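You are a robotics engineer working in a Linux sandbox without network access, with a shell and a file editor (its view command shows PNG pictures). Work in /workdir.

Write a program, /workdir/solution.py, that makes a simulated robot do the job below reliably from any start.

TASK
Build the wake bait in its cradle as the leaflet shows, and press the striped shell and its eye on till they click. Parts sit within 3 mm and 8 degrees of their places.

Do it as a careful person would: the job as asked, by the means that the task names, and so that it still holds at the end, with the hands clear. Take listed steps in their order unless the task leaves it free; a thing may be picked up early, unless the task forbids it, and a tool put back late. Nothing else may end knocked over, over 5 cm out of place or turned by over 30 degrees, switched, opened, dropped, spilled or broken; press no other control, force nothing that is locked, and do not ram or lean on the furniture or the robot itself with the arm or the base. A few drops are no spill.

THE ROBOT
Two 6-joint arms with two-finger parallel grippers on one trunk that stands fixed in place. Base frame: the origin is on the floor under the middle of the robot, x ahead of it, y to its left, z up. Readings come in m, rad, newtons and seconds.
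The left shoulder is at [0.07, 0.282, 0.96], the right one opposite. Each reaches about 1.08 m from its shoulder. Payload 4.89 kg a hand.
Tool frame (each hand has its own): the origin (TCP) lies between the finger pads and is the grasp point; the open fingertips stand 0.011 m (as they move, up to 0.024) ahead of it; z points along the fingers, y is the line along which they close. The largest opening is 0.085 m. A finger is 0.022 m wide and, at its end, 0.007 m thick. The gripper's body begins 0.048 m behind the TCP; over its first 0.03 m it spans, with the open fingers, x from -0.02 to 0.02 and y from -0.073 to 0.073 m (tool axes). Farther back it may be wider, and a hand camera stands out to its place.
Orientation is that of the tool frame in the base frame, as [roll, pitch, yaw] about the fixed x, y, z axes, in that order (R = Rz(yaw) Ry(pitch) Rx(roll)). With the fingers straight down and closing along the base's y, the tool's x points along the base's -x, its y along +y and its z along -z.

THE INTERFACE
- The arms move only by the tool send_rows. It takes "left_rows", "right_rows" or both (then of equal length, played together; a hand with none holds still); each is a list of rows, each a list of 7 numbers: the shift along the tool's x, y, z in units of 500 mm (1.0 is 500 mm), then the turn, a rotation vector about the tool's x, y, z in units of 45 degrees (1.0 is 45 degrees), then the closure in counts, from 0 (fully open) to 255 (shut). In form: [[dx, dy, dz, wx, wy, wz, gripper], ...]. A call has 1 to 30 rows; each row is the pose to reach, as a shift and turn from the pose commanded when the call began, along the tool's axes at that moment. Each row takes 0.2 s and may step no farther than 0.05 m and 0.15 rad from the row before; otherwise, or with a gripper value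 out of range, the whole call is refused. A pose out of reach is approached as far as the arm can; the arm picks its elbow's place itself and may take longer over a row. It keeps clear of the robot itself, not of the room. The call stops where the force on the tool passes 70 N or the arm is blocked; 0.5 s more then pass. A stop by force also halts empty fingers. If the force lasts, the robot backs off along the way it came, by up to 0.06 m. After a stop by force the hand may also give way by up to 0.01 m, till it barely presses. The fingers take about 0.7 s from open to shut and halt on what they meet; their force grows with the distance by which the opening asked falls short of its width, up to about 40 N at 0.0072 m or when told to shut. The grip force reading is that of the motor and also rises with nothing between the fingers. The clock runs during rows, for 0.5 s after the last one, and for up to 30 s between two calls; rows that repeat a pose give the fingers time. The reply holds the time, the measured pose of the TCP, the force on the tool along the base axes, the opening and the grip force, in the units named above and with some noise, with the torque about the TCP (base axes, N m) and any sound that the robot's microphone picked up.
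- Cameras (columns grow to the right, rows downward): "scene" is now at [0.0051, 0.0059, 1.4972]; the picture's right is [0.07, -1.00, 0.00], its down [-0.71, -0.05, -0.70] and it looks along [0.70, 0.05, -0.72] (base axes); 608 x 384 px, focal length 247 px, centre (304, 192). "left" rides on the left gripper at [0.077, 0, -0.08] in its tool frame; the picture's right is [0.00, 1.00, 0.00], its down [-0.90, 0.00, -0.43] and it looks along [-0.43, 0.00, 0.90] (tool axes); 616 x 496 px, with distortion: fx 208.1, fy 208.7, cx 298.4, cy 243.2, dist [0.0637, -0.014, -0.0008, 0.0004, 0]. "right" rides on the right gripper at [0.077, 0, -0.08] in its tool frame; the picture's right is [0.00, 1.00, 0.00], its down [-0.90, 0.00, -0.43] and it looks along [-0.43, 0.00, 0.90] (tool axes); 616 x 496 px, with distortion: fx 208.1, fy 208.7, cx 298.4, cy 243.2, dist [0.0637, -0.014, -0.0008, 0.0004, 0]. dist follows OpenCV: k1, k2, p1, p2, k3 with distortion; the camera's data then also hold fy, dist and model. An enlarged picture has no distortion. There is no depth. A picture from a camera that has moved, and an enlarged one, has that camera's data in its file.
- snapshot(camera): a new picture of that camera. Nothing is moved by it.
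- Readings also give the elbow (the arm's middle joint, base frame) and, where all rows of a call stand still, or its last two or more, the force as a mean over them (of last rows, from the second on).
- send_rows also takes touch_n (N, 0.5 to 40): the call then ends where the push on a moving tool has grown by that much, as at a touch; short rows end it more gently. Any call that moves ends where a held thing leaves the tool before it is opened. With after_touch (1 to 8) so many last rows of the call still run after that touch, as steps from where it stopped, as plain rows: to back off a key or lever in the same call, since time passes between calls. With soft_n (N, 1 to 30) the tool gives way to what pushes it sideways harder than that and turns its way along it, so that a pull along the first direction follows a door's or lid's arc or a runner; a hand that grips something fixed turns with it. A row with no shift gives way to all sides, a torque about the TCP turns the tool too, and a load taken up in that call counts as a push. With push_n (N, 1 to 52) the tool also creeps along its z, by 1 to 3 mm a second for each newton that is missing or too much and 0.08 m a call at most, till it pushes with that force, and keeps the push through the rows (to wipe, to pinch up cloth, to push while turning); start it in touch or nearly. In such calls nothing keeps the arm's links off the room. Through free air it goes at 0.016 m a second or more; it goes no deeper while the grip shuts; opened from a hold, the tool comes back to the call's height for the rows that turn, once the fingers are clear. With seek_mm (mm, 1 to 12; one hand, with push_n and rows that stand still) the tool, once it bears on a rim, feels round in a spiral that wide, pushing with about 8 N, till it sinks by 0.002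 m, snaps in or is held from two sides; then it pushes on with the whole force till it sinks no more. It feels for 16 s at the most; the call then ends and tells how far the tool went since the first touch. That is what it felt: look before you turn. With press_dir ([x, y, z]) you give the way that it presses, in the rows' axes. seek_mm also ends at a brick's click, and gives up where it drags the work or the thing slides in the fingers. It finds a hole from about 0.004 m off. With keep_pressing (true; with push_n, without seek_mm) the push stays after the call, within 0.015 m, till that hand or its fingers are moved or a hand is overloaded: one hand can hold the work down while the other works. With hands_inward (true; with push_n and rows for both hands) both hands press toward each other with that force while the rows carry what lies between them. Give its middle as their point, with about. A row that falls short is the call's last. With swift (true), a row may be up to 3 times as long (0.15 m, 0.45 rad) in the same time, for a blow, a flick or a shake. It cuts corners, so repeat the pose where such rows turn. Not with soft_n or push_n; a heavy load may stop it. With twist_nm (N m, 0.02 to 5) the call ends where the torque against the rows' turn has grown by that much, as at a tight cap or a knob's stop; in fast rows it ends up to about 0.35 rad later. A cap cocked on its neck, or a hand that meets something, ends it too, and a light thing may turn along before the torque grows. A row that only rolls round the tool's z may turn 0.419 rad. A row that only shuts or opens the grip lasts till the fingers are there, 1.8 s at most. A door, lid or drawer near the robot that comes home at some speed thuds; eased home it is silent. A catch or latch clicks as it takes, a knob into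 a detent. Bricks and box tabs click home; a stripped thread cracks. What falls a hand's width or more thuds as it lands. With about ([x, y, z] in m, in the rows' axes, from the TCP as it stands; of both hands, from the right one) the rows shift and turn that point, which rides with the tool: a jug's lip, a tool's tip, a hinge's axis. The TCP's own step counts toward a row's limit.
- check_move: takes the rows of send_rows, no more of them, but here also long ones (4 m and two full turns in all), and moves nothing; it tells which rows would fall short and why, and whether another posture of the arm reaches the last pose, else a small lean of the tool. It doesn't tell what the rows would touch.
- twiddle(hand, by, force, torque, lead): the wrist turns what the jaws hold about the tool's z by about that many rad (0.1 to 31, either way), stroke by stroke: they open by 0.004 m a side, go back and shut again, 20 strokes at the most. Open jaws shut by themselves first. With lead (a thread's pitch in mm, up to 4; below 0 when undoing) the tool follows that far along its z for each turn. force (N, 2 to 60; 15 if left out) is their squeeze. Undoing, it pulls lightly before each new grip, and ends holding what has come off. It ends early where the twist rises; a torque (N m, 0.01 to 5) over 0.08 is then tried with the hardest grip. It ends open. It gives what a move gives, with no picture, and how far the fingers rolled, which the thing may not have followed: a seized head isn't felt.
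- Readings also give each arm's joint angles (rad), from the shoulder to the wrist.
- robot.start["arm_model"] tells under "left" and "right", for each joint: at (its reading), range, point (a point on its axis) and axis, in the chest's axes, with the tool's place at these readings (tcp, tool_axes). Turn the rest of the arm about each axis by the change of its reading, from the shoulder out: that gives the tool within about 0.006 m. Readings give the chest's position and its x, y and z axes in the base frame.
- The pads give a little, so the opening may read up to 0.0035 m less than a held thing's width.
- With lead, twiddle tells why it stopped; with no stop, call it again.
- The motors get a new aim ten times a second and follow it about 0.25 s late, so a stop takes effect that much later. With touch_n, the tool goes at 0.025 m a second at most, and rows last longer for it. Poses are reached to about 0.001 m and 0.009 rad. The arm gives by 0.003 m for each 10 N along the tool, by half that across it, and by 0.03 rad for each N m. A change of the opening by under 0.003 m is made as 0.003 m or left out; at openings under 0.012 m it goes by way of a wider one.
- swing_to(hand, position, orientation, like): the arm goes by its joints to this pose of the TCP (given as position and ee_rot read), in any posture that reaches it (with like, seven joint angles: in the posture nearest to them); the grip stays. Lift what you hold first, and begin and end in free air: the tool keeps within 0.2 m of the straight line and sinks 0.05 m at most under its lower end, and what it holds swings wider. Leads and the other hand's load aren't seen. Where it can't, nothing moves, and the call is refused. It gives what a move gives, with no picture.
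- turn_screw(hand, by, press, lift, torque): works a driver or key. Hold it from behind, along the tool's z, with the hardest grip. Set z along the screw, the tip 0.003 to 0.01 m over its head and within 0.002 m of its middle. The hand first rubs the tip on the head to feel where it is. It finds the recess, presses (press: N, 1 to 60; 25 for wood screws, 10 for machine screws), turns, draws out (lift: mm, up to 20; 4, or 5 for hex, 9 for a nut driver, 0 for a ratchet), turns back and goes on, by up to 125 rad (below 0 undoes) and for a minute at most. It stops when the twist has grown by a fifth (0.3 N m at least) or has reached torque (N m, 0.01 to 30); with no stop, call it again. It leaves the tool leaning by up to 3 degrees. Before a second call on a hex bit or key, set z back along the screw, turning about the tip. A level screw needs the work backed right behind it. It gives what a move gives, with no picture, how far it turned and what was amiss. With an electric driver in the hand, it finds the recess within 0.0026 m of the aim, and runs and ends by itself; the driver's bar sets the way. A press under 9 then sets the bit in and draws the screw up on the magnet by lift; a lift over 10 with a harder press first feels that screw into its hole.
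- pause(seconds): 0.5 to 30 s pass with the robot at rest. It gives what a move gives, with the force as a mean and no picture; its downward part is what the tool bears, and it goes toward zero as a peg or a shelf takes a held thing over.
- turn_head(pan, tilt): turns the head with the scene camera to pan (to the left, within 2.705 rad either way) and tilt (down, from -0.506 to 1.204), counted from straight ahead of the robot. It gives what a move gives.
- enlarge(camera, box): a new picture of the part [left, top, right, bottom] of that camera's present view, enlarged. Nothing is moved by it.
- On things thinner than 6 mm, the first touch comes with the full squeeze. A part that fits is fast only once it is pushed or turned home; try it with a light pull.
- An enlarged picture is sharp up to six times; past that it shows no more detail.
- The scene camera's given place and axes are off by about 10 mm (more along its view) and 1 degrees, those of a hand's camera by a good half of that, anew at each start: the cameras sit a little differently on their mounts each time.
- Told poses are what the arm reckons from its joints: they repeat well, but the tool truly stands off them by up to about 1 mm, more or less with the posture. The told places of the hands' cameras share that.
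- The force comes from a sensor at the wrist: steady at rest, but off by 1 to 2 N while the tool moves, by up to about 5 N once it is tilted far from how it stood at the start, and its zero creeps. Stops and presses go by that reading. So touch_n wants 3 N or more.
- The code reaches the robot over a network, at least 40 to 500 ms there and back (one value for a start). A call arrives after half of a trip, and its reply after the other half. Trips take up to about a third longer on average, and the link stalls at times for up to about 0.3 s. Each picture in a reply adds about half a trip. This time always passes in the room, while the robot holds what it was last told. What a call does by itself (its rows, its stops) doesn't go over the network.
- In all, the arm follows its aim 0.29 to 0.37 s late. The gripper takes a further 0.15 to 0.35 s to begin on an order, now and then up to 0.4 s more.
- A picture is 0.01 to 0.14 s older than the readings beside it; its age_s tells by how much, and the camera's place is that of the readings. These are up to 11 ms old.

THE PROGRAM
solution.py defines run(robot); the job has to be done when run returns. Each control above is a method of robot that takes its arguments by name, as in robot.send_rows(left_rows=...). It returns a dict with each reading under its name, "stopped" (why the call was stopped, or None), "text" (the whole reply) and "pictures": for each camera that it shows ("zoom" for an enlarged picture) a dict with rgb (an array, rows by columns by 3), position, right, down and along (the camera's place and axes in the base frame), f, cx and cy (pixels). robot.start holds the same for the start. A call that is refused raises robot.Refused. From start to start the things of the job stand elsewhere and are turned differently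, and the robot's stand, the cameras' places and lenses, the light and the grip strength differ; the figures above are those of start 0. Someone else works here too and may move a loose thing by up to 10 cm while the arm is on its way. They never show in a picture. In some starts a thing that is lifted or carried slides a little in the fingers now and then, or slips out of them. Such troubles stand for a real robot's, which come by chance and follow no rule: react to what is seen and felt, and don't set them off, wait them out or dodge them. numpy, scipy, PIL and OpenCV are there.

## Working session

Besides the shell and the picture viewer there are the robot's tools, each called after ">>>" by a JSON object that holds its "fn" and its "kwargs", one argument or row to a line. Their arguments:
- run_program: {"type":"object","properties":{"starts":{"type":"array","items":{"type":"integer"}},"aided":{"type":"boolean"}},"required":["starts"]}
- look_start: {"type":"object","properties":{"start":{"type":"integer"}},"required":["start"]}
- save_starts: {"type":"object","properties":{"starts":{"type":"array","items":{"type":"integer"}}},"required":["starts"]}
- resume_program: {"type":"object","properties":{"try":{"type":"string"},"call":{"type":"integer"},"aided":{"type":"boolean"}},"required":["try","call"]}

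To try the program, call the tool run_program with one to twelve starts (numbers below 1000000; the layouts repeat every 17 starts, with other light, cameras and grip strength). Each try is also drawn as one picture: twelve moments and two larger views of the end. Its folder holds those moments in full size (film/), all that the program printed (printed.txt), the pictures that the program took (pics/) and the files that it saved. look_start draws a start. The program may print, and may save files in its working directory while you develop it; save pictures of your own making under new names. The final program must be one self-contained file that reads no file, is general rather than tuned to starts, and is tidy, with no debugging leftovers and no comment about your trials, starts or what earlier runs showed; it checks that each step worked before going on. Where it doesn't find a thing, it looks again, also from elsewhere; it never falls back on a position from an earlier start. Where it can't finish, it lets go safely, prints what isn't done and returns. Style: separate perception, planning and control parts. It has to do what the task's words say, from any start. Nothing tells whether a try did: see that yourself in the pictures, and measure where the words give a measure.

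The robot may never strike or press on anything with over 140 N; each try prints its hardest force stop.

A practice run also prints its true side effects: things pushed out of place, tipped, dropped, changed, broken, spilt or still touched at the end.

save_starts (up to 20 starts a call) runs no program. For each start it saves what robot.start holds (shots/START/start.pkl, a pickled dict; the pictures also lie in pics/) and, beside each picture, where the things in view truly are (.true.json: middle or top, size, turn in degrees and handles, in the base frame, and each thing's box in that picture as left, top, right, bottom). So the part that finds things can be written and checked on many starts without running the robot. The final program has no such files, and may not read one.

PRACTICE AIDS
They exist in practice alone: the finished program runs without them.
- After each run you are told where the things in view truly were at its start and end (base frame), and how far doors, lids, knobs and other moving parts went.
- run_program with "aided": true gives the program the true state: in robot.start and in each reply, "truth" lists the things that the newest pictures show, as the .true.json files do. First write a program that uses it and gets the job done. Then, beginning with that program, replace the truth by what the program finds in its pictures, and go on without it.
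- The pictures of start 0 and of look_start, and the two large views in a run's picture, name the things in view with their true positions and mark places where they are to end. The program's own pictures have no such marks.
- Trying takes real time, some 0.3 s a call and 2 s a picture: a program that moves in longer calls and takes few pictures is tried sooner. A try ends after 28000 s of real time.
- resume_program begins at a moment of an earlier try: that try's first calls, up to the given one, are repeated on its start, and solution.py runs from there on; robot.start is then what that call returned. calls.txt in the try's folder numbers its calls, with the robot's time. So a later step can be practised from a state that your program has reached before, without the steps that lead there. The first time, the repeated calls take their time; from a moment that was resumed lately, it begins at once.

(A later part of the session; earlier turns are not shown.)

```bash
cd /workdir; cat src/58_routes.py src/70_arm.py src/80_crew.py
```

```text
# ======================================================================================
# Planning: how a part gets to its seat
# ======================================================================================

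TAKING_SPARES, LEAVING_SPARES = (11 * MM, 6 * MM), (4 * MM,)
HANDOVER_SPARE, BACK_OFF = 10 * MM, 60 * MM
HANDOVER_COST, DETOUR_COST = 2.5, 1.5


@dataclass
class Route:
    """Which hand takes a part and how; then how it puts it in or passes it on. With neither, it sets it aside."""
    hand: int
    pick: Stance = None
    put: Stance = None
    handover: tuple = None      # the stances of the giving and the taking hand in the part's frame


@dataclass
class Load:
    """A part in a hand: its pose in the tool's frame, its width between the pads, and the tries made to put it in."""
    shape: Shape
    held: np.ndarray
    width: float
    tries: int = 0


class InHand:
    """Stands in for the stances at the start of a route when the part is held already."""

    def __init__(self, load):
        self.grips = Grips(inv(load.held)[None], np.array([load.width]), np.array([load.width]), np.zeros(1))
        self.bounds = np.zeros(1)

    def best(self, grip):
        return 0.0, None


def box_gap(first, second, relative):
    """A lower bound on the distance between two boxes, for poses of the second in the frame of the first."""
    def one_way(own, other, at):
        middle = at[..., :3, :3] @ other.mean(0) + place(at) - own.mean(0)
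        return (abs(middle) - abs(at[..., :3, :3]) @ np.ptp(other, axis=0) / 2 - np.ptp(own, axis=0) / 2).max(-1)

    return np.maximum(one_way(first, second, relative), one_way(second, first, inv(relative)))


def plan_meeting(kins, homes, terrain, board, grips):
    """A pose for a part, over the board if it can be, at which both hands reach their grips (the left one first)."""
    turns = pairs(tilts([(angle, round(22 * np.sin(angle))) for angle in np.arange(1, 11) * np.pi / 11]), spins(24))
    for x in np.arange(board[0, 3] - 0.08, 0.5, -0.05):
        parts = pairs(pose(corners((x,), (0, -0.12, 0.12), board[2, 3] + np.array([0.12, 0.19, 0.26]))), turns)
        left, right = parts @ grips[0], parts @ grips[1]
        poses = [(kin, tools @ shift(z=-back)) for back in (BACK_OFF, 0) for kin, tools in zip(kins, (left, right))]
        costs = (tightness(np.min([kin.room(tools) for kin, tools in poses], 0), 9 * MM, 30 * MM) + 4 * parts[:, 2, 3]
                 + np.maximum(left[:, 2, 2], right[:, 2, 2]) + 0.6 * (left[:, 1, 2] - right[:, 1, 2]) + abs(parts[:, 1, 3]))
        for batch in cheapest(costs):
            for i in batch[np.min([terrain.clearance(kin, tools[batch], FULL_OPENING) for kin, tools in poses], 0) > 15 * MM]:
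                if all(kin.room(kin.between(home, tools[i], 0.02, 0.06)).min() > 5 * MM for home, (kin, tools) in zip(homes, poses)):
                    return parts[i]
    raise Trouble("the hands cannot meet")


class Planner:
    """Plans for the two arms on the bench as it is known."""

    def __init__(self, kins, homes, bench):
        self.kins, self.homes, self.bench = kins, homes, bench
        self.shunned, self.known = [], (None, None)

    def terrain(self, floor=None, without=None):
        heights = self.bench.heights(without)
        if floor is not None:
            return Terrain(self.bench.grid, heights, floor)
        if not np.array_equal(heights, self.known[0]):
            self.known = heights, Terrain(self.bench.grid, heights, self.bench.table - 0.01)
        return self.known[1]

    def picks(self, part, without):
        terrain, grips = self.terrain(self.bench.floor_under(part), without), grips_of(part.shape)
        return {hand: Stances(kin, terrain, part.shape, part.pose, grips, TAKING_SPARES, 0, self.shunned)
                for hand, kin in enumerate(self.kins)}

    def from_bench(self, part, step):
        """The cost and the best route for a loose part."""
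        starts = self.picks(part, part)
        best = self.onward(starts, step, part)
        cost, lift = cheaper(*(best_of(start.bounds + start.grips.costs, lambda i: (
            start.best(i)[0] + start.grips.costs[i], Route(hand, start.best(i)[1]))) for hand, start in starts.items()))
        if cost + DETOUR_COST + 0.5 < best[0]:
            load = Load(part.shape, inv(lift.pick.tool) @ lift.pick.part, lift.pick.width)
            best = cheaper(best, (cost + self.detour(lift.hand, lift.pick.tool, load, step, part), lift))
        return best

    def from_hand(self, hand, tool, load, step):
        """The best route for a part that is held."""
        best = self.onward({hand: InHand(load)}, step)
        if best[0] > DETOUR_COST + 0.5:
            best = cheaper((self.detour(hand, tool, load, step), Route(hand)), best)
        return best[1]

    def detour(self, hand, tool, load, step, part=None):
        """What it costs to set a part down in the open and to take it from there."""
        stance = self.aside(hand, tool, load, part)
        if stance is None:
            return np.inf
        return DETOUR_COST + min(self.onward(self.picks(Fit(load.shape, stance.part, 1), part), step, part)[0], 12)

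    def onward(self, starts, step, part=None):
        terrain = self.terrain(self.bench.lure[2, 3] + step.floor, part)
        best = np.inf, None

        @functools.lru_cache(maxsize=None)
        def puts(hand, grips):
            return Stances(self.kins[hand], terrain, step.shape, self.bench.seat(step), grips, LEAVING_SPARES, step.drop, self.shunned)

        for hand, start in starts.items():
            end, costs = puts(hand, start.grips), start.grips.costs
            direct = best_of(costs + start.bounds + end.bounds, lambda i: (
                costs[i] + start.best(i)[0] + end.best(i)[0], Route(hand, start.best(i)[1], end.best(i)[1])))
            best = cheaper(best, direct)
        for hand, start in starts.items():
            if best[0] > HANDOVER_COST + 1 + (start.bounds + start.grips.costs).min():
                best = cheaper(best, self.passed_on(hand, start, puts(1 - hand, grips_of(step.shape)), step.shape))
        return best

    def passed_on(self, hand, start, end, shape):
        """The best route in which one hand passes the part to the other."""
        grips = end.grips
        chosen = np.argsort(grips.costs + end.bounds)[:120]
        end_costs = np.array([grips.costs[i] + end.best(i)[0] for i in chosen])
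        chosen, end_costs = chosen[np.isfinite(end_costs)], end_costs[np.isfinite(end_costs)]
        if not len(chosen):
            return np.inf, None
        symmetries = SYMMETRIES[shape][np.arange(len(SYMMETRIES[shape])) % 6 < 2]
        takers, end_costs = pairs(symmetries, grips.tools[chosen]), np.tile(end_costs, len(symmetries))
        width = grips.widths[chosen[0]]
        taking = Stance(None, np.eye(4), width, grips.spans[chosen[0]] + HANDOVER_SPARE)
        taker_hulls = hand_hulls(width, taking.opening)

        def fitting(i, boxes):
            """For each taking grip, its cost beside giving grip i, judged by the first boxes of both hands."""
            relative = inv(start.grips.tools[i]) @ takers
            costs = np.where(relative[:, 2, 2] < 0.3, end_costs - 0.3 * (1 - relative[:, 2, 2]) + 0.6, np.inf)
            hulls = hand_hulls(start.grips.widths[i], start.grips.widths[i] + HANDOVER_SPARE)
            for a, b in itertools.product(range(boxes), repeat=2):
                open_ = np.isfinite(costs)
                gap = box_gap(hulls[a], taker_hulls[b], relative[open_])
                costs[open_] += 1.5 * tightness(gap, 0.7 * MM, 4 * MM) if a == b == 0 else tightness(gap, 4 * MM, 8 * MM)
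            return costs

        def evaluate(i):
            costs = HANDOVER_COST + start.grips.costs[i] + start.best(i)[0] + fitting(i, 4)
            giving = Stance(start.grips.tools[i], np.eye(4), start.grips.widths[i], start.grips.widths[i] + HANDOVER_SPARE)
            return costs.min(), Route(hand, start.best(i)[1], handover=(giving, replace(taking, tool=takers[costs.argmin()])))

        bounds = HANDOVER_COST + start.grips.costs + start.bounds
        bounds[np.argsort(bounds)[1200:]] = np.inf
        for i in np.flatnonzero(np.isfinite(bounds)):
            bounds[i] += fitting(i, 1).min()
        return best_of(bounds, evaluate)

    def meeting(self, route):
        """The stances of the giving and the taking hand in the air."""
        grips = [stance.tool for stance in route.handover][::1 - 2 * route.hand]
        part = plan_meeting(self.kins, self.homes, self.terrain(), self.bench.board, grips)
        return [replace(stance, tool=part @ stance.tool, part=part) for stance in route.handover]

    def lookout(self, hand, step, stance):
        """Where a hand waits over the lure so that its camera sees both the part and its seat."""
        hover = shift(z=step.entry + 15 * MM) @ stance.tool
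        if step.shape not in SHELLS:
            return hover
        tools = pose(np.outer((0.06, -0.06, 0.04, -0.04), self.bench.lure[:3, 1]) + 0.015 * Z) @ hover
        kin = self.kins[hand]
        gaps = np.minimum(kin.room(tools), self.terrain().clearance(kin, tools, stance.opening))
        return tools[np.argmax(np.minimum(gaps, 12 * MM))]

    def openness(self, points, without):
        """How far points lie from the nearest thing on the board, or from its edge."""
        bare = abs(self.bench.heights(without) - self.bench.board[2, 3]) < MM
        return cv2.distanceTransform(bare.astype(np.uint8), cv2.DIST_L2, 5)[self.bench.grid.index(points)] * self.bench.grid.cell

    def aside(self, hand, tool, load, without=None):
        """The stance in which a hand sets its load down on a clear spot of the board, or None."""
        kin, board, opening = self.kins[hand], self.bench.board, load.width + 6 * MM
        if angle_between(tool[:3, 2], -Z) > Stances.STEEPEST + 0.05:
            tool = swing(tool[:3, 2], -Z) @ tool
        tool, bulk = pose(rot=tool[:3, :3]), apply(load.held, load.shape.bulk)
        depth = min(apply(tool, bulk)[:, 2].min(), apply(tool, fingertips(load.width, opening))[:, 2].min())
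        spots = apply(board, corners(np.linspace(-0.15, 0.15, 21), np.linspace(-0.255, 0.255, 35), (-depth,)))
        tools = pairs(pose(spots), spins(16) @ tool)
        parts = tools @ load.held
        upright = np.max([each.room(pose(place(parts) + 0.06 * Z) @ DOWN) for each in self.kins], 0)
        costs = (3 * tightness(self.openness(apply(tools, bulk[::len(bulk) // 25]), without).min(1), 5 * MM, 40 * MM)
                 + tightness(kin.room(shift(z=0.04) @ tools), 3 * MM, 20 * MM) + 2 * ramp(upright, 0.025, -0.02)
                 + distance(parts, board))
        for shunned in self.shunned:
            costs += 2 * ramp(distance(tools, shunned), 0.1, 0.02)
        terrain = self.terrain(board[2, 3], without)
        for batch in cheapest(costs):
            for i in batch[terrain.clearance(kin, tools[batch], opening) > 4 * MM]:
                return Stance(tools[i], parts[i], load.width, opening)
        return None

    def rake(self, part):
        """The cost, and the hand, its stance behind a part that is too far, and the pull that draws it nearer."""
        floor, bulk, best = self.bench.floor_under(part), apply(part.pose, part.shape.bulk), (np.inf, None)
        opening = 0.07 if part.shape in SHELLS else 0.0
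        with_part, without_part = self.terrain(floor), self.terrain(floor, part)
        pulls = pairs(level(part.pose) @ spins(24), pose(np.outer([0.02, 0.03, 0.04, 0.05], X)))
        moves = place(pulls) - place(part.pose)
        room_left = self.openness(bulk[::4] + moves[:, None], part).min(1)
        pull_costs = (2 * tightness(room_left, 3 * MM, 25 * MM) + 30 * (0.05 - np.linalg.norm(moves, axis=1))
                      + 4 * abs(unit(moves) @ part.pose[:3, 0]) * (opening > 0))
        leans = pairs(turn(Y, np.radians(np.arange(15, 56, 5))), spins(2) @ DOWN)
        for (hand, kin), pull, move, cost in ((arm, *each) for arm in enumerate(self.kins) for each in zip(pulls, moves, pull_costs)):
            nearing = unit(move) @ unit((kin.base - place(part.pose)) * [1, 1, 0])
            if nearing < 0.6 or cost >= best[0]:
                continue
            tools = pose(rot=pull[:3, :3]) @ leans
            tips = apply(tools, fingertips(opening, opening))
            low = tips[np.arange(len(tips)), tips[..., 2].argmin(1)]
            along = np.outer(low @ unit(move), unit(move))
            far_side = place(part.pose) + unit(move) * ((bulk - place(part.pose)) @ unit(move)).min()
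            tools = pose(np.c_[(far_side - along)[:, :2], floor + 3 * MM - low[:, 2]]) @ tools
            tools = pairs(pose(np.outer(np.arange(4, 30, 3) * -MM, unit(move))), tools)
            costs = cost + 1 - nearing + tightness(kin.room(shift(z=0.03) @ tools), 2 * MM, 15 * MM) + angle_between(tools[:, :3, 2], -Z)
            for batch in cheapest(costs):
                gaps = with_part.clearance(kin, tools[batch], opening)
                for i, gap in zip(batch[gaps > 3 * MM], gaps[gaps > 3 * MM]):
                    way = move + unit(move) * gap
                    if costs[i] < best[0] and without_part.clearance(kin, pose(np.linspace(0, way, 6)) @ tools[i], opening).min() > 2 * MM:
                        best = costs[i], (hand, Stance(tools[i], part.pose, opening, opening), way)
        return best

    def pressing(self, point):
        """The hand, and the pose in which its shut fingertips stand on a point."""
        tools = pose(point) @ pairs(tilts(((0.1, 8), (0.2, 8), (0.3, 8))), spins(12) @ DOWN @ shift(z=-tip_reach(0)))
        costs = np.array([tightness(kin.room(shift(z=0.03) @ tools), 2 * MM, 15 * MM) + 6 * angle_between(tools[:, :3, 2], -Z)
                          - 0.1 * kin.room(tools) + 0.3 * abs(tools[:, :3, 1] @ self.bench.lure[:3, 0]) for kin in self.kins])
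        hand, i = np.unravel_index(costs.argmin(), costs.shape)
        if not np.isfinite(costs.min()):
            raise Trouble("the lure is out of reach")
        return hand, tools[i]


# ======================================================================================
# Control: one arm
# ======================================================================================

class Slip(Trouble):
    """What a hand held has left it."""

    def __init__(self, arm):
        super().__init__(f"a part slipped out of the {arm.side} hand")
        self.arm = arm


class Arm:
    """One arm with its gripper and camera."""

    SHIFT_GRAIN, TURN_GRAIN = MM, np.radians(0.5)       # the arm takes its aims in steps of this size

    def __init__(self, robot, side):
        self.robot, self.side = robot, side
        model, chest = robot.start["arm_model"][side], np.array(robot.start["chest position"])
        self.kin = Kinematics(model, chest)
        self.camera = HandCamera(robot.start["pictures"][side], pose(model["tcp"] + chest, np.transpose(model["tool_axes"])))
        self.home = pose([0.42, np.sign(self.kin.base[1]) * 0.45, 1.08]) @ DOWN
        self.closure, self.load, self.clicks = 0, None, 0
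        self.drift = np.eye(4)      # from the tool's pose as read to its pose as the last picture tells it
        self.read(robot.start)

    @property
    def tool(self):
        return self.reading @ self.drift

    def read(self, reply):
        rot = Rotation.from_euler("xyz", reply[f"{self.side}_ee_rot"]).as_matrix()
        self.reading, self.opening = pose(reply[f"{self.side}_position"], rot), reply[f"{self.side}_gripper_width"]

    def call(self, control, **arguments):
        try:
            reply = getattr(self.robot, control)(**arguments)
        except self.robot.Refused as refusal:
            raise Trouble(str(refusal)) from refusal
        self.clicks += "snap" in str(reply.get("heard"))
        return reply

    def play(self, poses, **options):
        """Send tool poses as rows; returns whether the call ended at a touch."""
        steps = self.drift @ inv(self.tool) @ np.asarray(poses) @ inv(self.drift)
        rows = np.c_[place(steps) / 0.5, rotvec(steps) / (np.pi / 4), np.full(len(steps), self.closure)]
        reply = self.call("send_rows", **{f"{self.side}_rows": rows.tolist()}, **options)
        self.read(reply)
        stopped = reply["stopped"] or ""
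        if "left the tool" in stopped:
            raise Slip(self)
        if stopped and "as was asked" not in stopped:
            raise Surprise(f"the {self.side} hand was stopped: {stopped}")
        return bool(stopped)

    def follow(self, poses):
        """Follow a path through free air and come to rest at its end."""
        for part in np.array_split([*poses, poses[-1]], len(poses) // 24 + 1):
            self.play(part)
            if distance(self.tool, part[-1]) > 8 * MM:
                raise Trouble(f"the {self.side} hand fell short of its way")

    def glide(self, goal, step=0.012):
        """Go straight to a pose. Out of a push the hand lags behind its aim, so it may take more than one call."""
        for _ in range(4):
            self.play([*self.kin.between(self.tool, goal, step, 0.1)[:28], goal])
            if distance(self.tool, goal) < 1.8 * MM:
                return
        raise Trouble(f"the {self.side} hand does not reach its aim")

    def rise_to(self, height):
        if height > self.tool[2, 3] + MM:
            self.glide(shift(z=height - self.tool[2, 3]) @ self.tool, 0.008)

    @contextlib.contextmanager
    def dipping(self, extra=0.0):
        """Whatever happens meanwhile, the hand afterwards rises straight to its present height, or by some extra more."""
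        height = self.tool[2, 3] + extra
        try:
            yield
        finally:
            self.rise_to(height)

    def line_up(self, goal, points):
        """Bring some points of the tool's frame over their places, more finely than the grain of the arm's aims."""
        def miss(tools):
            offsets = apply(tools, points) - apply(goal, points)
            offsets[..., 2] -= offsets[..., 2].mean(-1, keepdims=True)
            return np.hypot(np.sqrt((offsets ** 2).sum(-1).mean(-1)), 0.015 * np.linalg.norm(rotvec(tools @ inv(goal)), axis=-1))

        for _ in range(4):
            turns = np.round(rotvec(goal @ inv(self.tool)) / self.TURN_GRAIN) + corners(*[range(-2, 3)] * 3)
            rot = (turn(turns * self.TURN_GRAIN) @ self.tool)[:, :3, :3]
            way = apply(goal, points).mean(0) - rot @ points.mean(0) - place(self.tool)
            options = pose(place(self.tool) + np.round(way / self.SHIFT_GRAIN) * self.SHIFT_GRAIN, rot)
            if miss(self.tool) < miss(options).min() + 0.1 * MM and distance(self.tool, goal) < 2 * MM:
                return
            self.play([options[miss(options).argmin()]] * 2)

    def feel(self, goal, step, newtons=4):
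        """Go straight toward a pose until the tool touches something; returns whether it did."""
        poses = [*self.kin.between(self.tool, goal, step, 0.05), goal]
        return any(self.play(part, touch_n=newtons) for part in np.array_split(poses, len(poses) // 31 + 1))

    def lower(self, depth, step):
        return self.feel(shift(z=-depth) @ self.tool, step)

    def push(self, newtons):
        self.play([self.tool] * 6, push_n=newtons)

    def jaws(self, opening):
        closure = int(np.clip(round(255 * (1 - opening / FULL_OPENING)), 0, 255))
        if closure != self.closure:
            self.closure = closure
            self.play([self.tool] * 2)

    def look(self, target, span):
        """A picture of the given width around a point."""
        picture = self.call("enlarge", camera=self.side, box=self.camera.frame(self.tool, target, span))["pictures"]["zoom"]
        self.drift = inv(self.reading) @ camera_pose(picture) @ inv(self.camera.told_mount)
        return View(picture, self.camera, hand_solids(self.tool, self.opening))


# ======================================================================================
# Control: both arms at the bench
# ======================================================================================

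class Crew:
    """The two arms, of which one works while the other waits at home."""

    def __init__(self, arms, bench):
        self.arms, self.bench = arms, bench
        self.planner = Planner([arm.kin for arm in arms], [arm.home for arm in arms], bench)

    def partner(self, arm):
        return self.arms[arm is self.arms[0]]

    def holder(self):
        return next((arm for arm in self.arms if arm.load), None)

    def travel(self, arm, goal, alone=True):
        """Move a hand through free air, by way of its home if there is no other way."""
        other = self.partner(arm)
        if alone:
            self.park(other)
        load = apply(arm.load.held, arm.load.shape.bulk[::3]) if arm.load else np.zeros((1, 3))
        path = functools.partial(plan_path, arm.kin, opening=arm.opening, terrain=self.planner.terrain(),
                                 other=arm_cloud(other.kin, other.tool, other.opening), load=load)
        try:
            poses = path(arm.tool, goal)
        except Trouble:
            poses = np.vstack([path(arm.tool, arm.home), path(arm.home, goal)])
        arm.follow(poses)

    def park(self, arm):
        if distance(arm.tool, arm.home) > 0.02:
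            self.travel(arm, arm.home, alone=False)

    def view(self, target, direction, reach, span, arm=None, yaw=None, bearing=0.12):
        """A picture of a point from about this direction and distance, by the arm that is best placed for it."""
        options = []
        for each in [arm] if arm else self.arms:
            tool, cost = plan_view(each.kin, each.camera.mount, each.kin.split(each.tool)[1] if yaw is None else yaw,
                                   target, direction, reach, self.planner.terrain(), bearing)
            cost += 0.8 * (distance(each.tool, each.home) < 0.02) + 2 * max(abs(target[1] - each.kin.base[1]) - 0.45, 0)
            options.append((cost, tool, each))
        _, tool, arm = cheaper(*options)
        if tool is None:
            raise Trouble("no camera can get a view there")
        self.travel(arm, tool)
        arm.jaws(FULL_OPENING)
        return arm.look(target, span)
```

```bash
cd /workdir; cat src/82_survey.py src/86_fitter.py
```

```text
# ======================================================================================
# Control: looking
# ======================================================================================

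SEEN = 0.4      # the support from which a fit is believed


def sight_cradle(robot):
    """The cradle's rough pose, from the head's camera."""
    rows, columns = robot.start["pictures"]["scene"]["rgb"].shape[:2]
    middle = [columns // 4, rows // 4, 3 * columns // 4, 3 * rows // 4]
    for pan, tilt in ((0, 0.75), (0.35, 0.75), (-0.35, 0.75), (0, 0.5), (0, 1.0)):
        robot.turn_head(pan=pan, tilt=tilt)
        view = View(robot.enlarge(camera="scene", box=middle)["pictures"]["zoom"])
        found = find_large(CRADLE, [view], Grid((0.8, 0), (0.5, 0.7), 4 * MM), USUAL_HEIGHT, 15)
        if found.support > SEEN:
            return level(found.pose)
    raise Trouble("the cradle is not to be seen")


class Surveyor:
    """Takes the pictures that keep the knowledge of the bench up to date."""

    # Azimuth and angle of the camera, yaw of the hand and bearing of the target, for the left arm.
    CALIBRATION_VIEWS = ((0, 0, 0, 0.1), (3.1, 0.6, -0.6, 0.35), (1.9, 0.6, 1.0, 0.3),
                         (0, 0, 1.6, 0.0), (1.5, 0.4, 2.8, 0.3), (-2.3, 0.5, -1.6, 0.1))
    CLOSE_VIEWS = ((0, 0.15), (2.2, 0.55), (-2.2, 0.55))
    SWEEPS = ((5, 3, 0.3), (7, 4, 0.22))        # pictures along and across the board, and their distance

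    def __init__(self, crew):
        self.crew, self.bench = crew, crew.bench

    def cradle_in(self, view):
        return find_large(CRADLE, [view], Grid(place(self.bench.cradle), 0.3, 2 * MM), self.bench.cradle[2, 3], 20)

    def circle_cradle(self, arm):
        """Fits and sightings of the cradle from several sides."""
        bench, side, sightings, mounts = self.bench, np.sign(arm.kin.base[1]), [], []
        found = self.cradle_in(self.crew.view(place(bench.cradle), Z, 0.34, 0.5, arm))
        if found.support > SEEN:
            bench.move_cradle(level(found.pose))
        for azimuth, angle, yaw, bearing in self.CALIBRATION_VIEWS:
            view = self.crew.view(place(bench.cradle), slanted(side * azimuth, angle), 0.27, 0.31, arm, side * yaw, bearing)
            found = self.cradle_in(view)
            sightings.append((found, sighting(view, found.pose)))
            mounts.append(place(inv(arm.reading) @ view.told))
        arm.camera.told_mount[:3, 3] = np.mean(mounts, 0)
        return sightings

    def calibrate(self):
        """Find the cradle exactly, and with it how each hand's camera sits and sees colours."""
        for _ in range(3):
            seen = [each for arm in self.crew.arms for each in self.circle_cradle(arm)]
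            best = max((found for found, _ in seen), key=lambda found: found.support).pose
            sightings = [each for found, each in seen if found.support > 0.55 and found.pose[:3, 0] @ best[:3, 0] > 0.99]
            views = [view for view, *_ in sightings]
            if min(sum(view.lens is arm.camera for view in views) for arm in self.crew.arms) >= 4:
                cradle, scatter = calibrate(sightings, level(best))
                if scatter < 3.5 * MM:
                    self.bench.move_cradle(cradle)
                    ring = corners((-0.14, 0.14), (-0.08, 0.08), (-PLATE_HEIGHT,))[[0, 2, 3, 1]]
                    return self.match_colours(views, apply(cradle, trace(ring, 5 * MM)[0]))
        raise Trouble("the cameras do not agree on where the cradle is")

    @staticmethod
    def match_colours(views, points_on_board):
        for lens in {view.lens for view in views}:
            lens.board_colour = median_colour([view for view in views if view.lens is lens], points_on_board)

    def find_board(self):
        middle = place(self.bench.cradle) - PLATE_HEIGHT * Z
        views = []
        for arm in self.crew.arms[::-1]:
            views.append(self.crew.view(middle, Z, 0.42, 0.9, arm, bearing=0.3))
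            found = find_large(BOARD, views, Grid(middle, 0.6, 5 * MM), middle[2], 1)
            if found.support > SEEN:
                return self.bench.lay_out(shift(z=middle[2] - found.pose[2, 3]) @ level(found.pose))
        raise Trouble("the board is not to be seen")

    def sweep(self, along, across, reach):
        """Overlapping pictures of the board and its surroundings."""
        board = self.bench.board
        spots = [(x, y, 0) for i, y in enumerate(np.linspace(0.29, -0.29, along) * np.sign(board[1, 1]))
                 for x in np.linspace(-0.143, 0.143, across)[::(-1) ** i]]
        views = [self.crew.view(spot, Z, reach, 1.6 * reach) for spot in apply(board, spots)]
        self.match_colours(views, apply(board, corners(np.linspace(-0.16, 0.16, 17), np.linspace(-0.27, 0.27, 28), (0,))))
        return views

    def take_stock(self):
        """Map the bench afresh and find the loose parts, with a closer sweep if any is missing."""
        for sweep in self.SWEEPS:
            known = [part for part in self.bench.loose if part.support]
            self.find_small_parts(self.map_bench(self.sweep(*sweep)), known)
            self.search_seats()
            if not any(self.bench.missing(step.shape) for step in STEPS):
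                break
        self.bench.stale = False

    def find_large_things(self, views):
        bench = self.bench
        grid = Grid(place(bench.board), (0.3, 0.41), 3 * MM)
        on_board = grid.footprint(apply(bench.board, BOARD_EDGE), 0.04)
        plate = find_large(PLATE, views, grid, bench.board[2, 3] + PLATE_HEIGHT, 1, on_board)
        if plate.support > SEEN:
            bench.move_cradle(max(level(plate.pose) @ spins(2), key=lambda at: at[:3, 0] @ bench.cradle[:3, 0]))
        for shape, height in ((POCKETED, SHELL_DEPTH), (STRIPED, 4 * MM)):
            for floor in (0, PLATE_HEIGHT, PLATE_HEIGHT + SHELL_DEPTH) if bench.missing(shape) else ():
                found = find_large(shape, views, grid, bench.board[2, 3] + floor + height, 3 if floor == 0 else 15, on_board)
                if found.support > SEEN:
                    bench.add(found)
                    break

    def map_bench(self, views):
        """Enter the large things; returns what may be small parts, the likeliest first."""
        bench = self.bench
        bench.loose = []
        self.find_large_things(views)
        bench.furnish(views)
        sheets, ground = [Sheet(view, bench.grid, bench.board[2, 3] + 10 * MM) for view in views], bench.ground()
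        hints = [hint for kind in KINDS if any(map(bench.missing, kind)) for hint in
                 candidates(kind, sheets, bench.grid, ground, bench.open_to_search(ground), 4 + 4 * sum(map(bench.missing, kind)))]
        return sorted(hints, key=lambda hint: -hint.likeness)

    def find_small_parts(self, hints, known):
        """Enter the known parts that are still in their places; look closely at whatever else may be one."""
        for hint in hints:
            kind, spot = kind_of(hint.shape), place(hint.pose)
            if any(map(self.bench.missing, kind)) and not self.bench.knows(kind, hint.pose):
                same = [part for part in known if part.shape is hint.shape and distance(part.pose, hint.pose) < 3 * MM]
                self.enter(same[0] if same else self.identify(kind, self.close_views(spot), spot))

    def search_seats(self):
        """Look whether a small part that is missing has fallen into an open seat."""
        bench = self.bench
        for step in bench.pending() if LOWER_SHELL in bench.built else ():
            if step.shape is bench.pending()[0].shape and step.shape not in SHELLS and bench.missing(step.shape):
                self.enter(self.confirm(step.shape, bench.seat(step), self.close_views(place(bench.seat(step)))))

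    def enter(self, part):
        """Enter a part that was found unless it is one too many or known already; returns whether it was."""
        new = part is not None and self.bench.missing(part.shape) and not self.bench.knows([part.shape], part.pose)
        if new:
            self.bench.add(part)
        return new

    def close_views(self, spot, reach=0.2, span=0.11):
        return [self.crew.view(spot, slanted(*direction), reach, span) for direction in self.CLOSE_VIEWS]

    def identify(self, kind, views, spot):
        return close_up(kind, views, spot, self.bench.ground()[self.bench.grid.index(spot)])

    def confirm(self, shape, at, views):
        """The fit of a part if it is about where it is thought to be."""
        found = fit(shape, at, views, (3, 1.5, 0.8), (3, 3, 3, 6, 6, 10), self.bench.blockers())
        return found if found.support > 0.55 else None

    def find_again(self, part):
        """Look at a part that was handled; if it is not there, the whole bench has to be searched."""
        spot = place(part.pose)
        views = self.close_views(spot, 0.26, 0.32) if part.shape in SHELLS else self.close_views(spot)
        self.bench.loose.remove(part)
        found = self.confirm(part.shape, part.pose, views)
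        if found is None and part.shape in SHELLS:
            found = find_large(part.shape, views, Grid(spot, 0.2, 2 * MM), spot[2], 15)
            found = found if found.support > SEEN else None
        self.bench.stale |= not self.enter(found or part.shape not in SHELLS and self.identify(kind_of(part.shape), views, spot) or None)

    def refit_base(self, arm, step):
        """Fit what a part goes into from where the hand is, so that the arm's errors of posture drop out."""
        bench = self.bench
        shape, at = bench.base()
        blockers = bench.blockers(but=UPPER_SHELL if shape is STRIPED else LOWER_SHELL)
        blockers += [(solid, arm.tool @ arm.load.held) for solid in arm.load.shape.solids]
        view = arm.look(place(bench.seat(step)), 0.24 if step.shape in SHELLS else 0.11)
        found = fit(shape, at, [view], (4, 2, 1, 0.6), (3, 3, 0.8, 0.5 if shape is CRADLE else 2.5, 0.5, 2), blockers, at)
        if found.support > SEEN and step.shape is EYE:
            view = arm.look(apply(found.pose, SOCKET), 0.05)
            found = fit(EYE_SOCKET, found.pose, [view], (1.2, 0.6), (1.5, 1.5, 0.2, 0.2, 0.1, 0.1), blockers, at)
        if found.support < SEEN:
            raise Surprise(f"the {shape.name} is not where it was")
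        bench.move_base(found.pose)

    def sits(self, step, at, views):
        """Whether the views show a part in its seat."""
        bench = self.bench
        found = fit(step.shape, at, views, (2, 1, 0.6), (1.5, 1.5, 2, 3, 3, 5), bench.blockers(but=step), bench.lure)
        if step is LOWER_SHELL and found.support > SEEN and bench.seated(step, found.pose):
            bench.lure = found.pose
        return found.support > SEEN and bench.seated(step, found.pose)

    def inspect(self):
        """Before the lure is shut, look whether all its parts are still in their seats."""
        bench = self.bench
        views = self.close_views(place(bench.lure), 0.22, 0.24)
        for step in list(bench.built):
            if not self.sits(step, bench.seat(step), views) and step is not LOWER_SHELL:
                bench.built.remove(step)
                bench.add(Fit(step.shape, bench.seat(step), 0))


# ======================================================================================
# Control: handling the parts
# ======================================================================================

def span_for(shape):
    """The width of a picture that shows a part well."""
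    return max(0.06, 1.2 * shape.size)


def squeezed(width):
    """The opening to ask for that grips a width firmly."""
    return 0.95 * width - 5 * MM


class Fitter:
    """Picks parts up, passes them on, puts them in and presses them home, and checks each of these."""

    # Offsets at which a part is tried, the first measure toward the camera, whose sight is least sure that way.
    SEARCH = 0.7 * MM * np.array([(0, 0), (1, 0), (-1, 0), (2, 0), (-2, 0), (0.5, 1), (-0.5, -1), (-0.5, 1), (0.5, -1),
                                  (3, 0), (-3, 0), (0, 2), (0, -2)])
    PUSHES = (10, 16, 24, 32, 42, 52)

    def __init__(self, crew, surveyor):
        self.crew, self.surveyor, self.bench, self.planner = crew, surveyor, crew.bench, crew.planner

    def approach(self, arm, part, stance):
        """Hover over a loose part and take a last look at it; returns the stance's pose corrected by that look."""
        tips = apply(stance.tool, fingertips(stance.width, stance.opening))[:, 2].min()
        hover = shift(z=apply(part.pose, part.shape.bulk)[:, 2].max() + 12 * MM - tips)
        self.planner.shunned.append(stance.tool)
        self.crew.travel(arm, hover @ stance.tool)
        arm.jaws(stance.opening)
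        part.support = 0
        view = arm.look(place(part.pose), span_for(part.shape))
        seen = fit(part.shape, part.pose, [view], (3, 1.5, 0.8, 0.5), (2.5, 2.5, 0.7, 2, 2, 4), self.bench.blockers())
        if seen.support < 0.3 or distance(seen.pose, part.pose) > 4 * MM:
            raise Trouble(f"the {part.shape.name} is not where it was")
        goal, part.pose = seen.pose @ inv(part.pose) @ stance.tool, seen.pose
        arm.glide(shift(z=-7 * MM) @ hover @ goal)
        return goal

    @staticmethod
    def reach_in(arm, goal):
        if arm.feel(goal, 2 * MM) and distance(arm.tool, goal) > 2.5 * MM:
            raise Trouble(f"something is in the way of the {arm.side} hand")

    @staticmethod
    def close_on(arm, stance):
        arm.jaws(squeezed(stance.width))
        if arm.opening > stance.width + 3 * MM:
            arm.jaws(stance.opening)
            raise Trouble(f"the {arm.side} hand closed on something too wide")

    def pick(self, arm, part, stance):
        goal = self.approach(arm, part, stance)
        with arm.dipping():
            self.reach_in(arm, goal)
            self.close_on(arm, stance)
            self.bench.loose.remove(part)
            held = shift(*place(inv(arm.tool) @ goal) * [1, 0, 1]) @ inv(goal) @ part.pose
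            arm.load = Load(part.shape, held, stance.width)
            arm.rise_to(goal[2, 3] + 0.035)
        self.regard(arm)
        self.planner.shunned.pop()

    @staticmethod
    def regard(arm):
        """Look how the part sits in the hand; returns whether it has stayed as it was."""
        load = arm.load
        view = arm.look(place(arm.tool @ load.held), span_for(load.shape))
        found = in_hand(load.shape, load.held, arm.tool, view)
        if found.support < 0.35:
            raise Surprise(f"the {load.shape.name} is not to be seen in the {arm.side} hand")
        before, load.held = load.held, inv(arm.tool) @ found.pose
        return np.linalg.norm(apply(before, load.shape.bulk) - apply(load.held, load.shape.bulk), axis=1).max() < 2.5 * MM

    def let_go(self, arm, opening, at):
        """Open the hand; until it is seen, the part counts as lying at the given pose."""
        shape, arm.load = arm.load.shape, None
        self.bench.add(Fit(shape, at, 0))
        arm.jaws(opening)
        return self.bench.loose[-1]

    def write_off(self, arm):
        """Note that what a hand held has fallen down."""
        if arm.load:
            shape, at, arm.load = arm.load.shape, arm.tool @ arm.load.held, None
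            floor = self.bench.ground()[self.bench.grid.index(place(at))]
            self.bench.add(Fit(shape, shift(z=floor - lowest(shape, at)) @ at, 0))

    def set_down(self, arm):
        stance = self.planner.aside(self.crew.arms.index(arm), arm.tool, arm.load)
        if stance is None:
            raise Trouble(f"there is no room to set the {arm.load.shape.name} down")
        self.crew.travel(arm, shift(z=0.035) @ stance.tool)
        with arm.dipping():
            arm.lower(0.041, 1.5 * MM)
            self.let_go(arm, stance.opening, arm.tool @ arm.load.held)

    def rake(self, arm, part, stance, pull):
        """Draw a part nearer with the fingertips."""
        goal = self.approach(arm, part, stance)
        with arm.dipping(7 * MM):
            self.reach_in(arm, goal)
            part.pose = pose(pull) @ part.pose
            arm.feel(pose(pull) @ goal, 3 * MM, 12)
            arm.glide(pose(-3 * MM * unit(pull)) @ arm.tool)

    def hand_over(self, giver, route):
        taker, load = self.crew.partner(giver), giver.load
        giving, taking = self.planner.meeting(route)
        self.crew.travel(giver, giving.tool)
        if not self.regard(giver):
            return
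        load.tries += 1
        grip, part = route.handover[1].tool, giver.tool @ load.held
        taker.jaws(taking.opening)
        self.crew.travel(taker, part @ grip @ shift(z=-BACK_OFF), alone=False)
        try:
            taker.glide(part @ grip @ shift(z=-0.025))
            view = taker.look(place(part), span_for(load.shape))
            seen = fit(load.shape, part, [view], (2.4, 1.2, 0.6), (1.2, 1.2, 1.2, 1, 1, 1), hand_solids(giver.tool, giver.opening))
            part = seen.pose if seen.support > SEEN else part
            taker.line_up(part @ grip @ shift(z=-0.02), tip_reach(taking.width) * Z[None])
            self.reach_in(taker, taker.tool @ shift(z=0.02))
            self.close_on(taker, taking)
            giver.load, taker.load = None, Load(load.shape, inv(grip), taking.width, load.tries - 1)
            giver.jaws(giving.opening)
        finally:
            empty = taker if giver.load else giver
            empty.glide(empty.tool @ shift(z=-BACK_OFF), 0.008)
        self.regard(taker)

    def insert(self, arm, step, stance):
        bench, load = self.bench, arm.load
        placing = inv(bench.seat(step)) @ stance.part
        self.crew.travel(arm, self.planner.lookout(self.crew.arms.index(arm), step, stance))
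        if not self.regard(arm):
            return
        self.surveyor.refit_base(arm, step)
        load.tries += 1
        seat = bench.seat(step)
        goal = seat @ placing @ inv(load.held)
        arm.glide(shift(z=arm.tool[2, 3] - goal[2, 3]) @ goal, 0.02)
        with arm.dipping():
            self.seek(arm, step, goal, placing[2, 3])
            part = self.let_go(arm, stance.opening, seat @ pose(rot=placing[:3, :3]))
        if self.surveyor.sits(step, part.pose, [arm.look(place(seat), span_for(step.shape))]):
            bench.build(step, part)

    def seek(self, arm, step, goal, lift):
        """Lower a part into its seat, which lies by the lift under its goal; where it stalls, try a little to the side."""
        seat = self.bench.seat(step)
        points = apply(inv(goal) @ shift(z=lift) @ seat, LEADING_POINTS[step.shape])
        above = shift(z=step.entry + 2.5 * MM - lift) @ goal
        arm.glide(above, 0.006)
        for offset in self.SEARCH:
            arm.line_up(pose(level(goal)[:3, :2] @ offset) @ above, points)
            arm.lower(round(arm.tool[2, 3] - goal[2, 3] + (0.5 if step.drop else 2) * MM, 3), MM)
            if arm.tool[2, 3] - goal[2, 3] + lift < step.sunk:
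                return
            arm.rise_to(above[2, 3])
        raise Trouble(f"the {step.name} does not go in")

    def press(self, step):
        """Press a part home with the shut fingertips, harder and harder until it clicks."""
        hand, tool = self.planner.pressing(apply(self.bench.seat(step) @ inv(step.seat), step.crown))
        arm = self.crew.arms[hand]
        self.crew.travel(arm, shift(z=0.025) @ tool)
        arm.jaws(0)
        with arm.dipping():
            arm.glide(shift(z=6 * MM) @ tool)
            if not arm.lower(11 * MM, MM):
                raise Surprise(f"the {step.name} is not there to be pressed")
            for newtons in self.PUSHES:
                arm.push(newtons)
                if sum(each.clicks for each in self.crew.arms) > len(self.bench.clicked):
                    return self.bench.clicked.append(step)
        raise Trouble(f"the {step.name} does not click")
```

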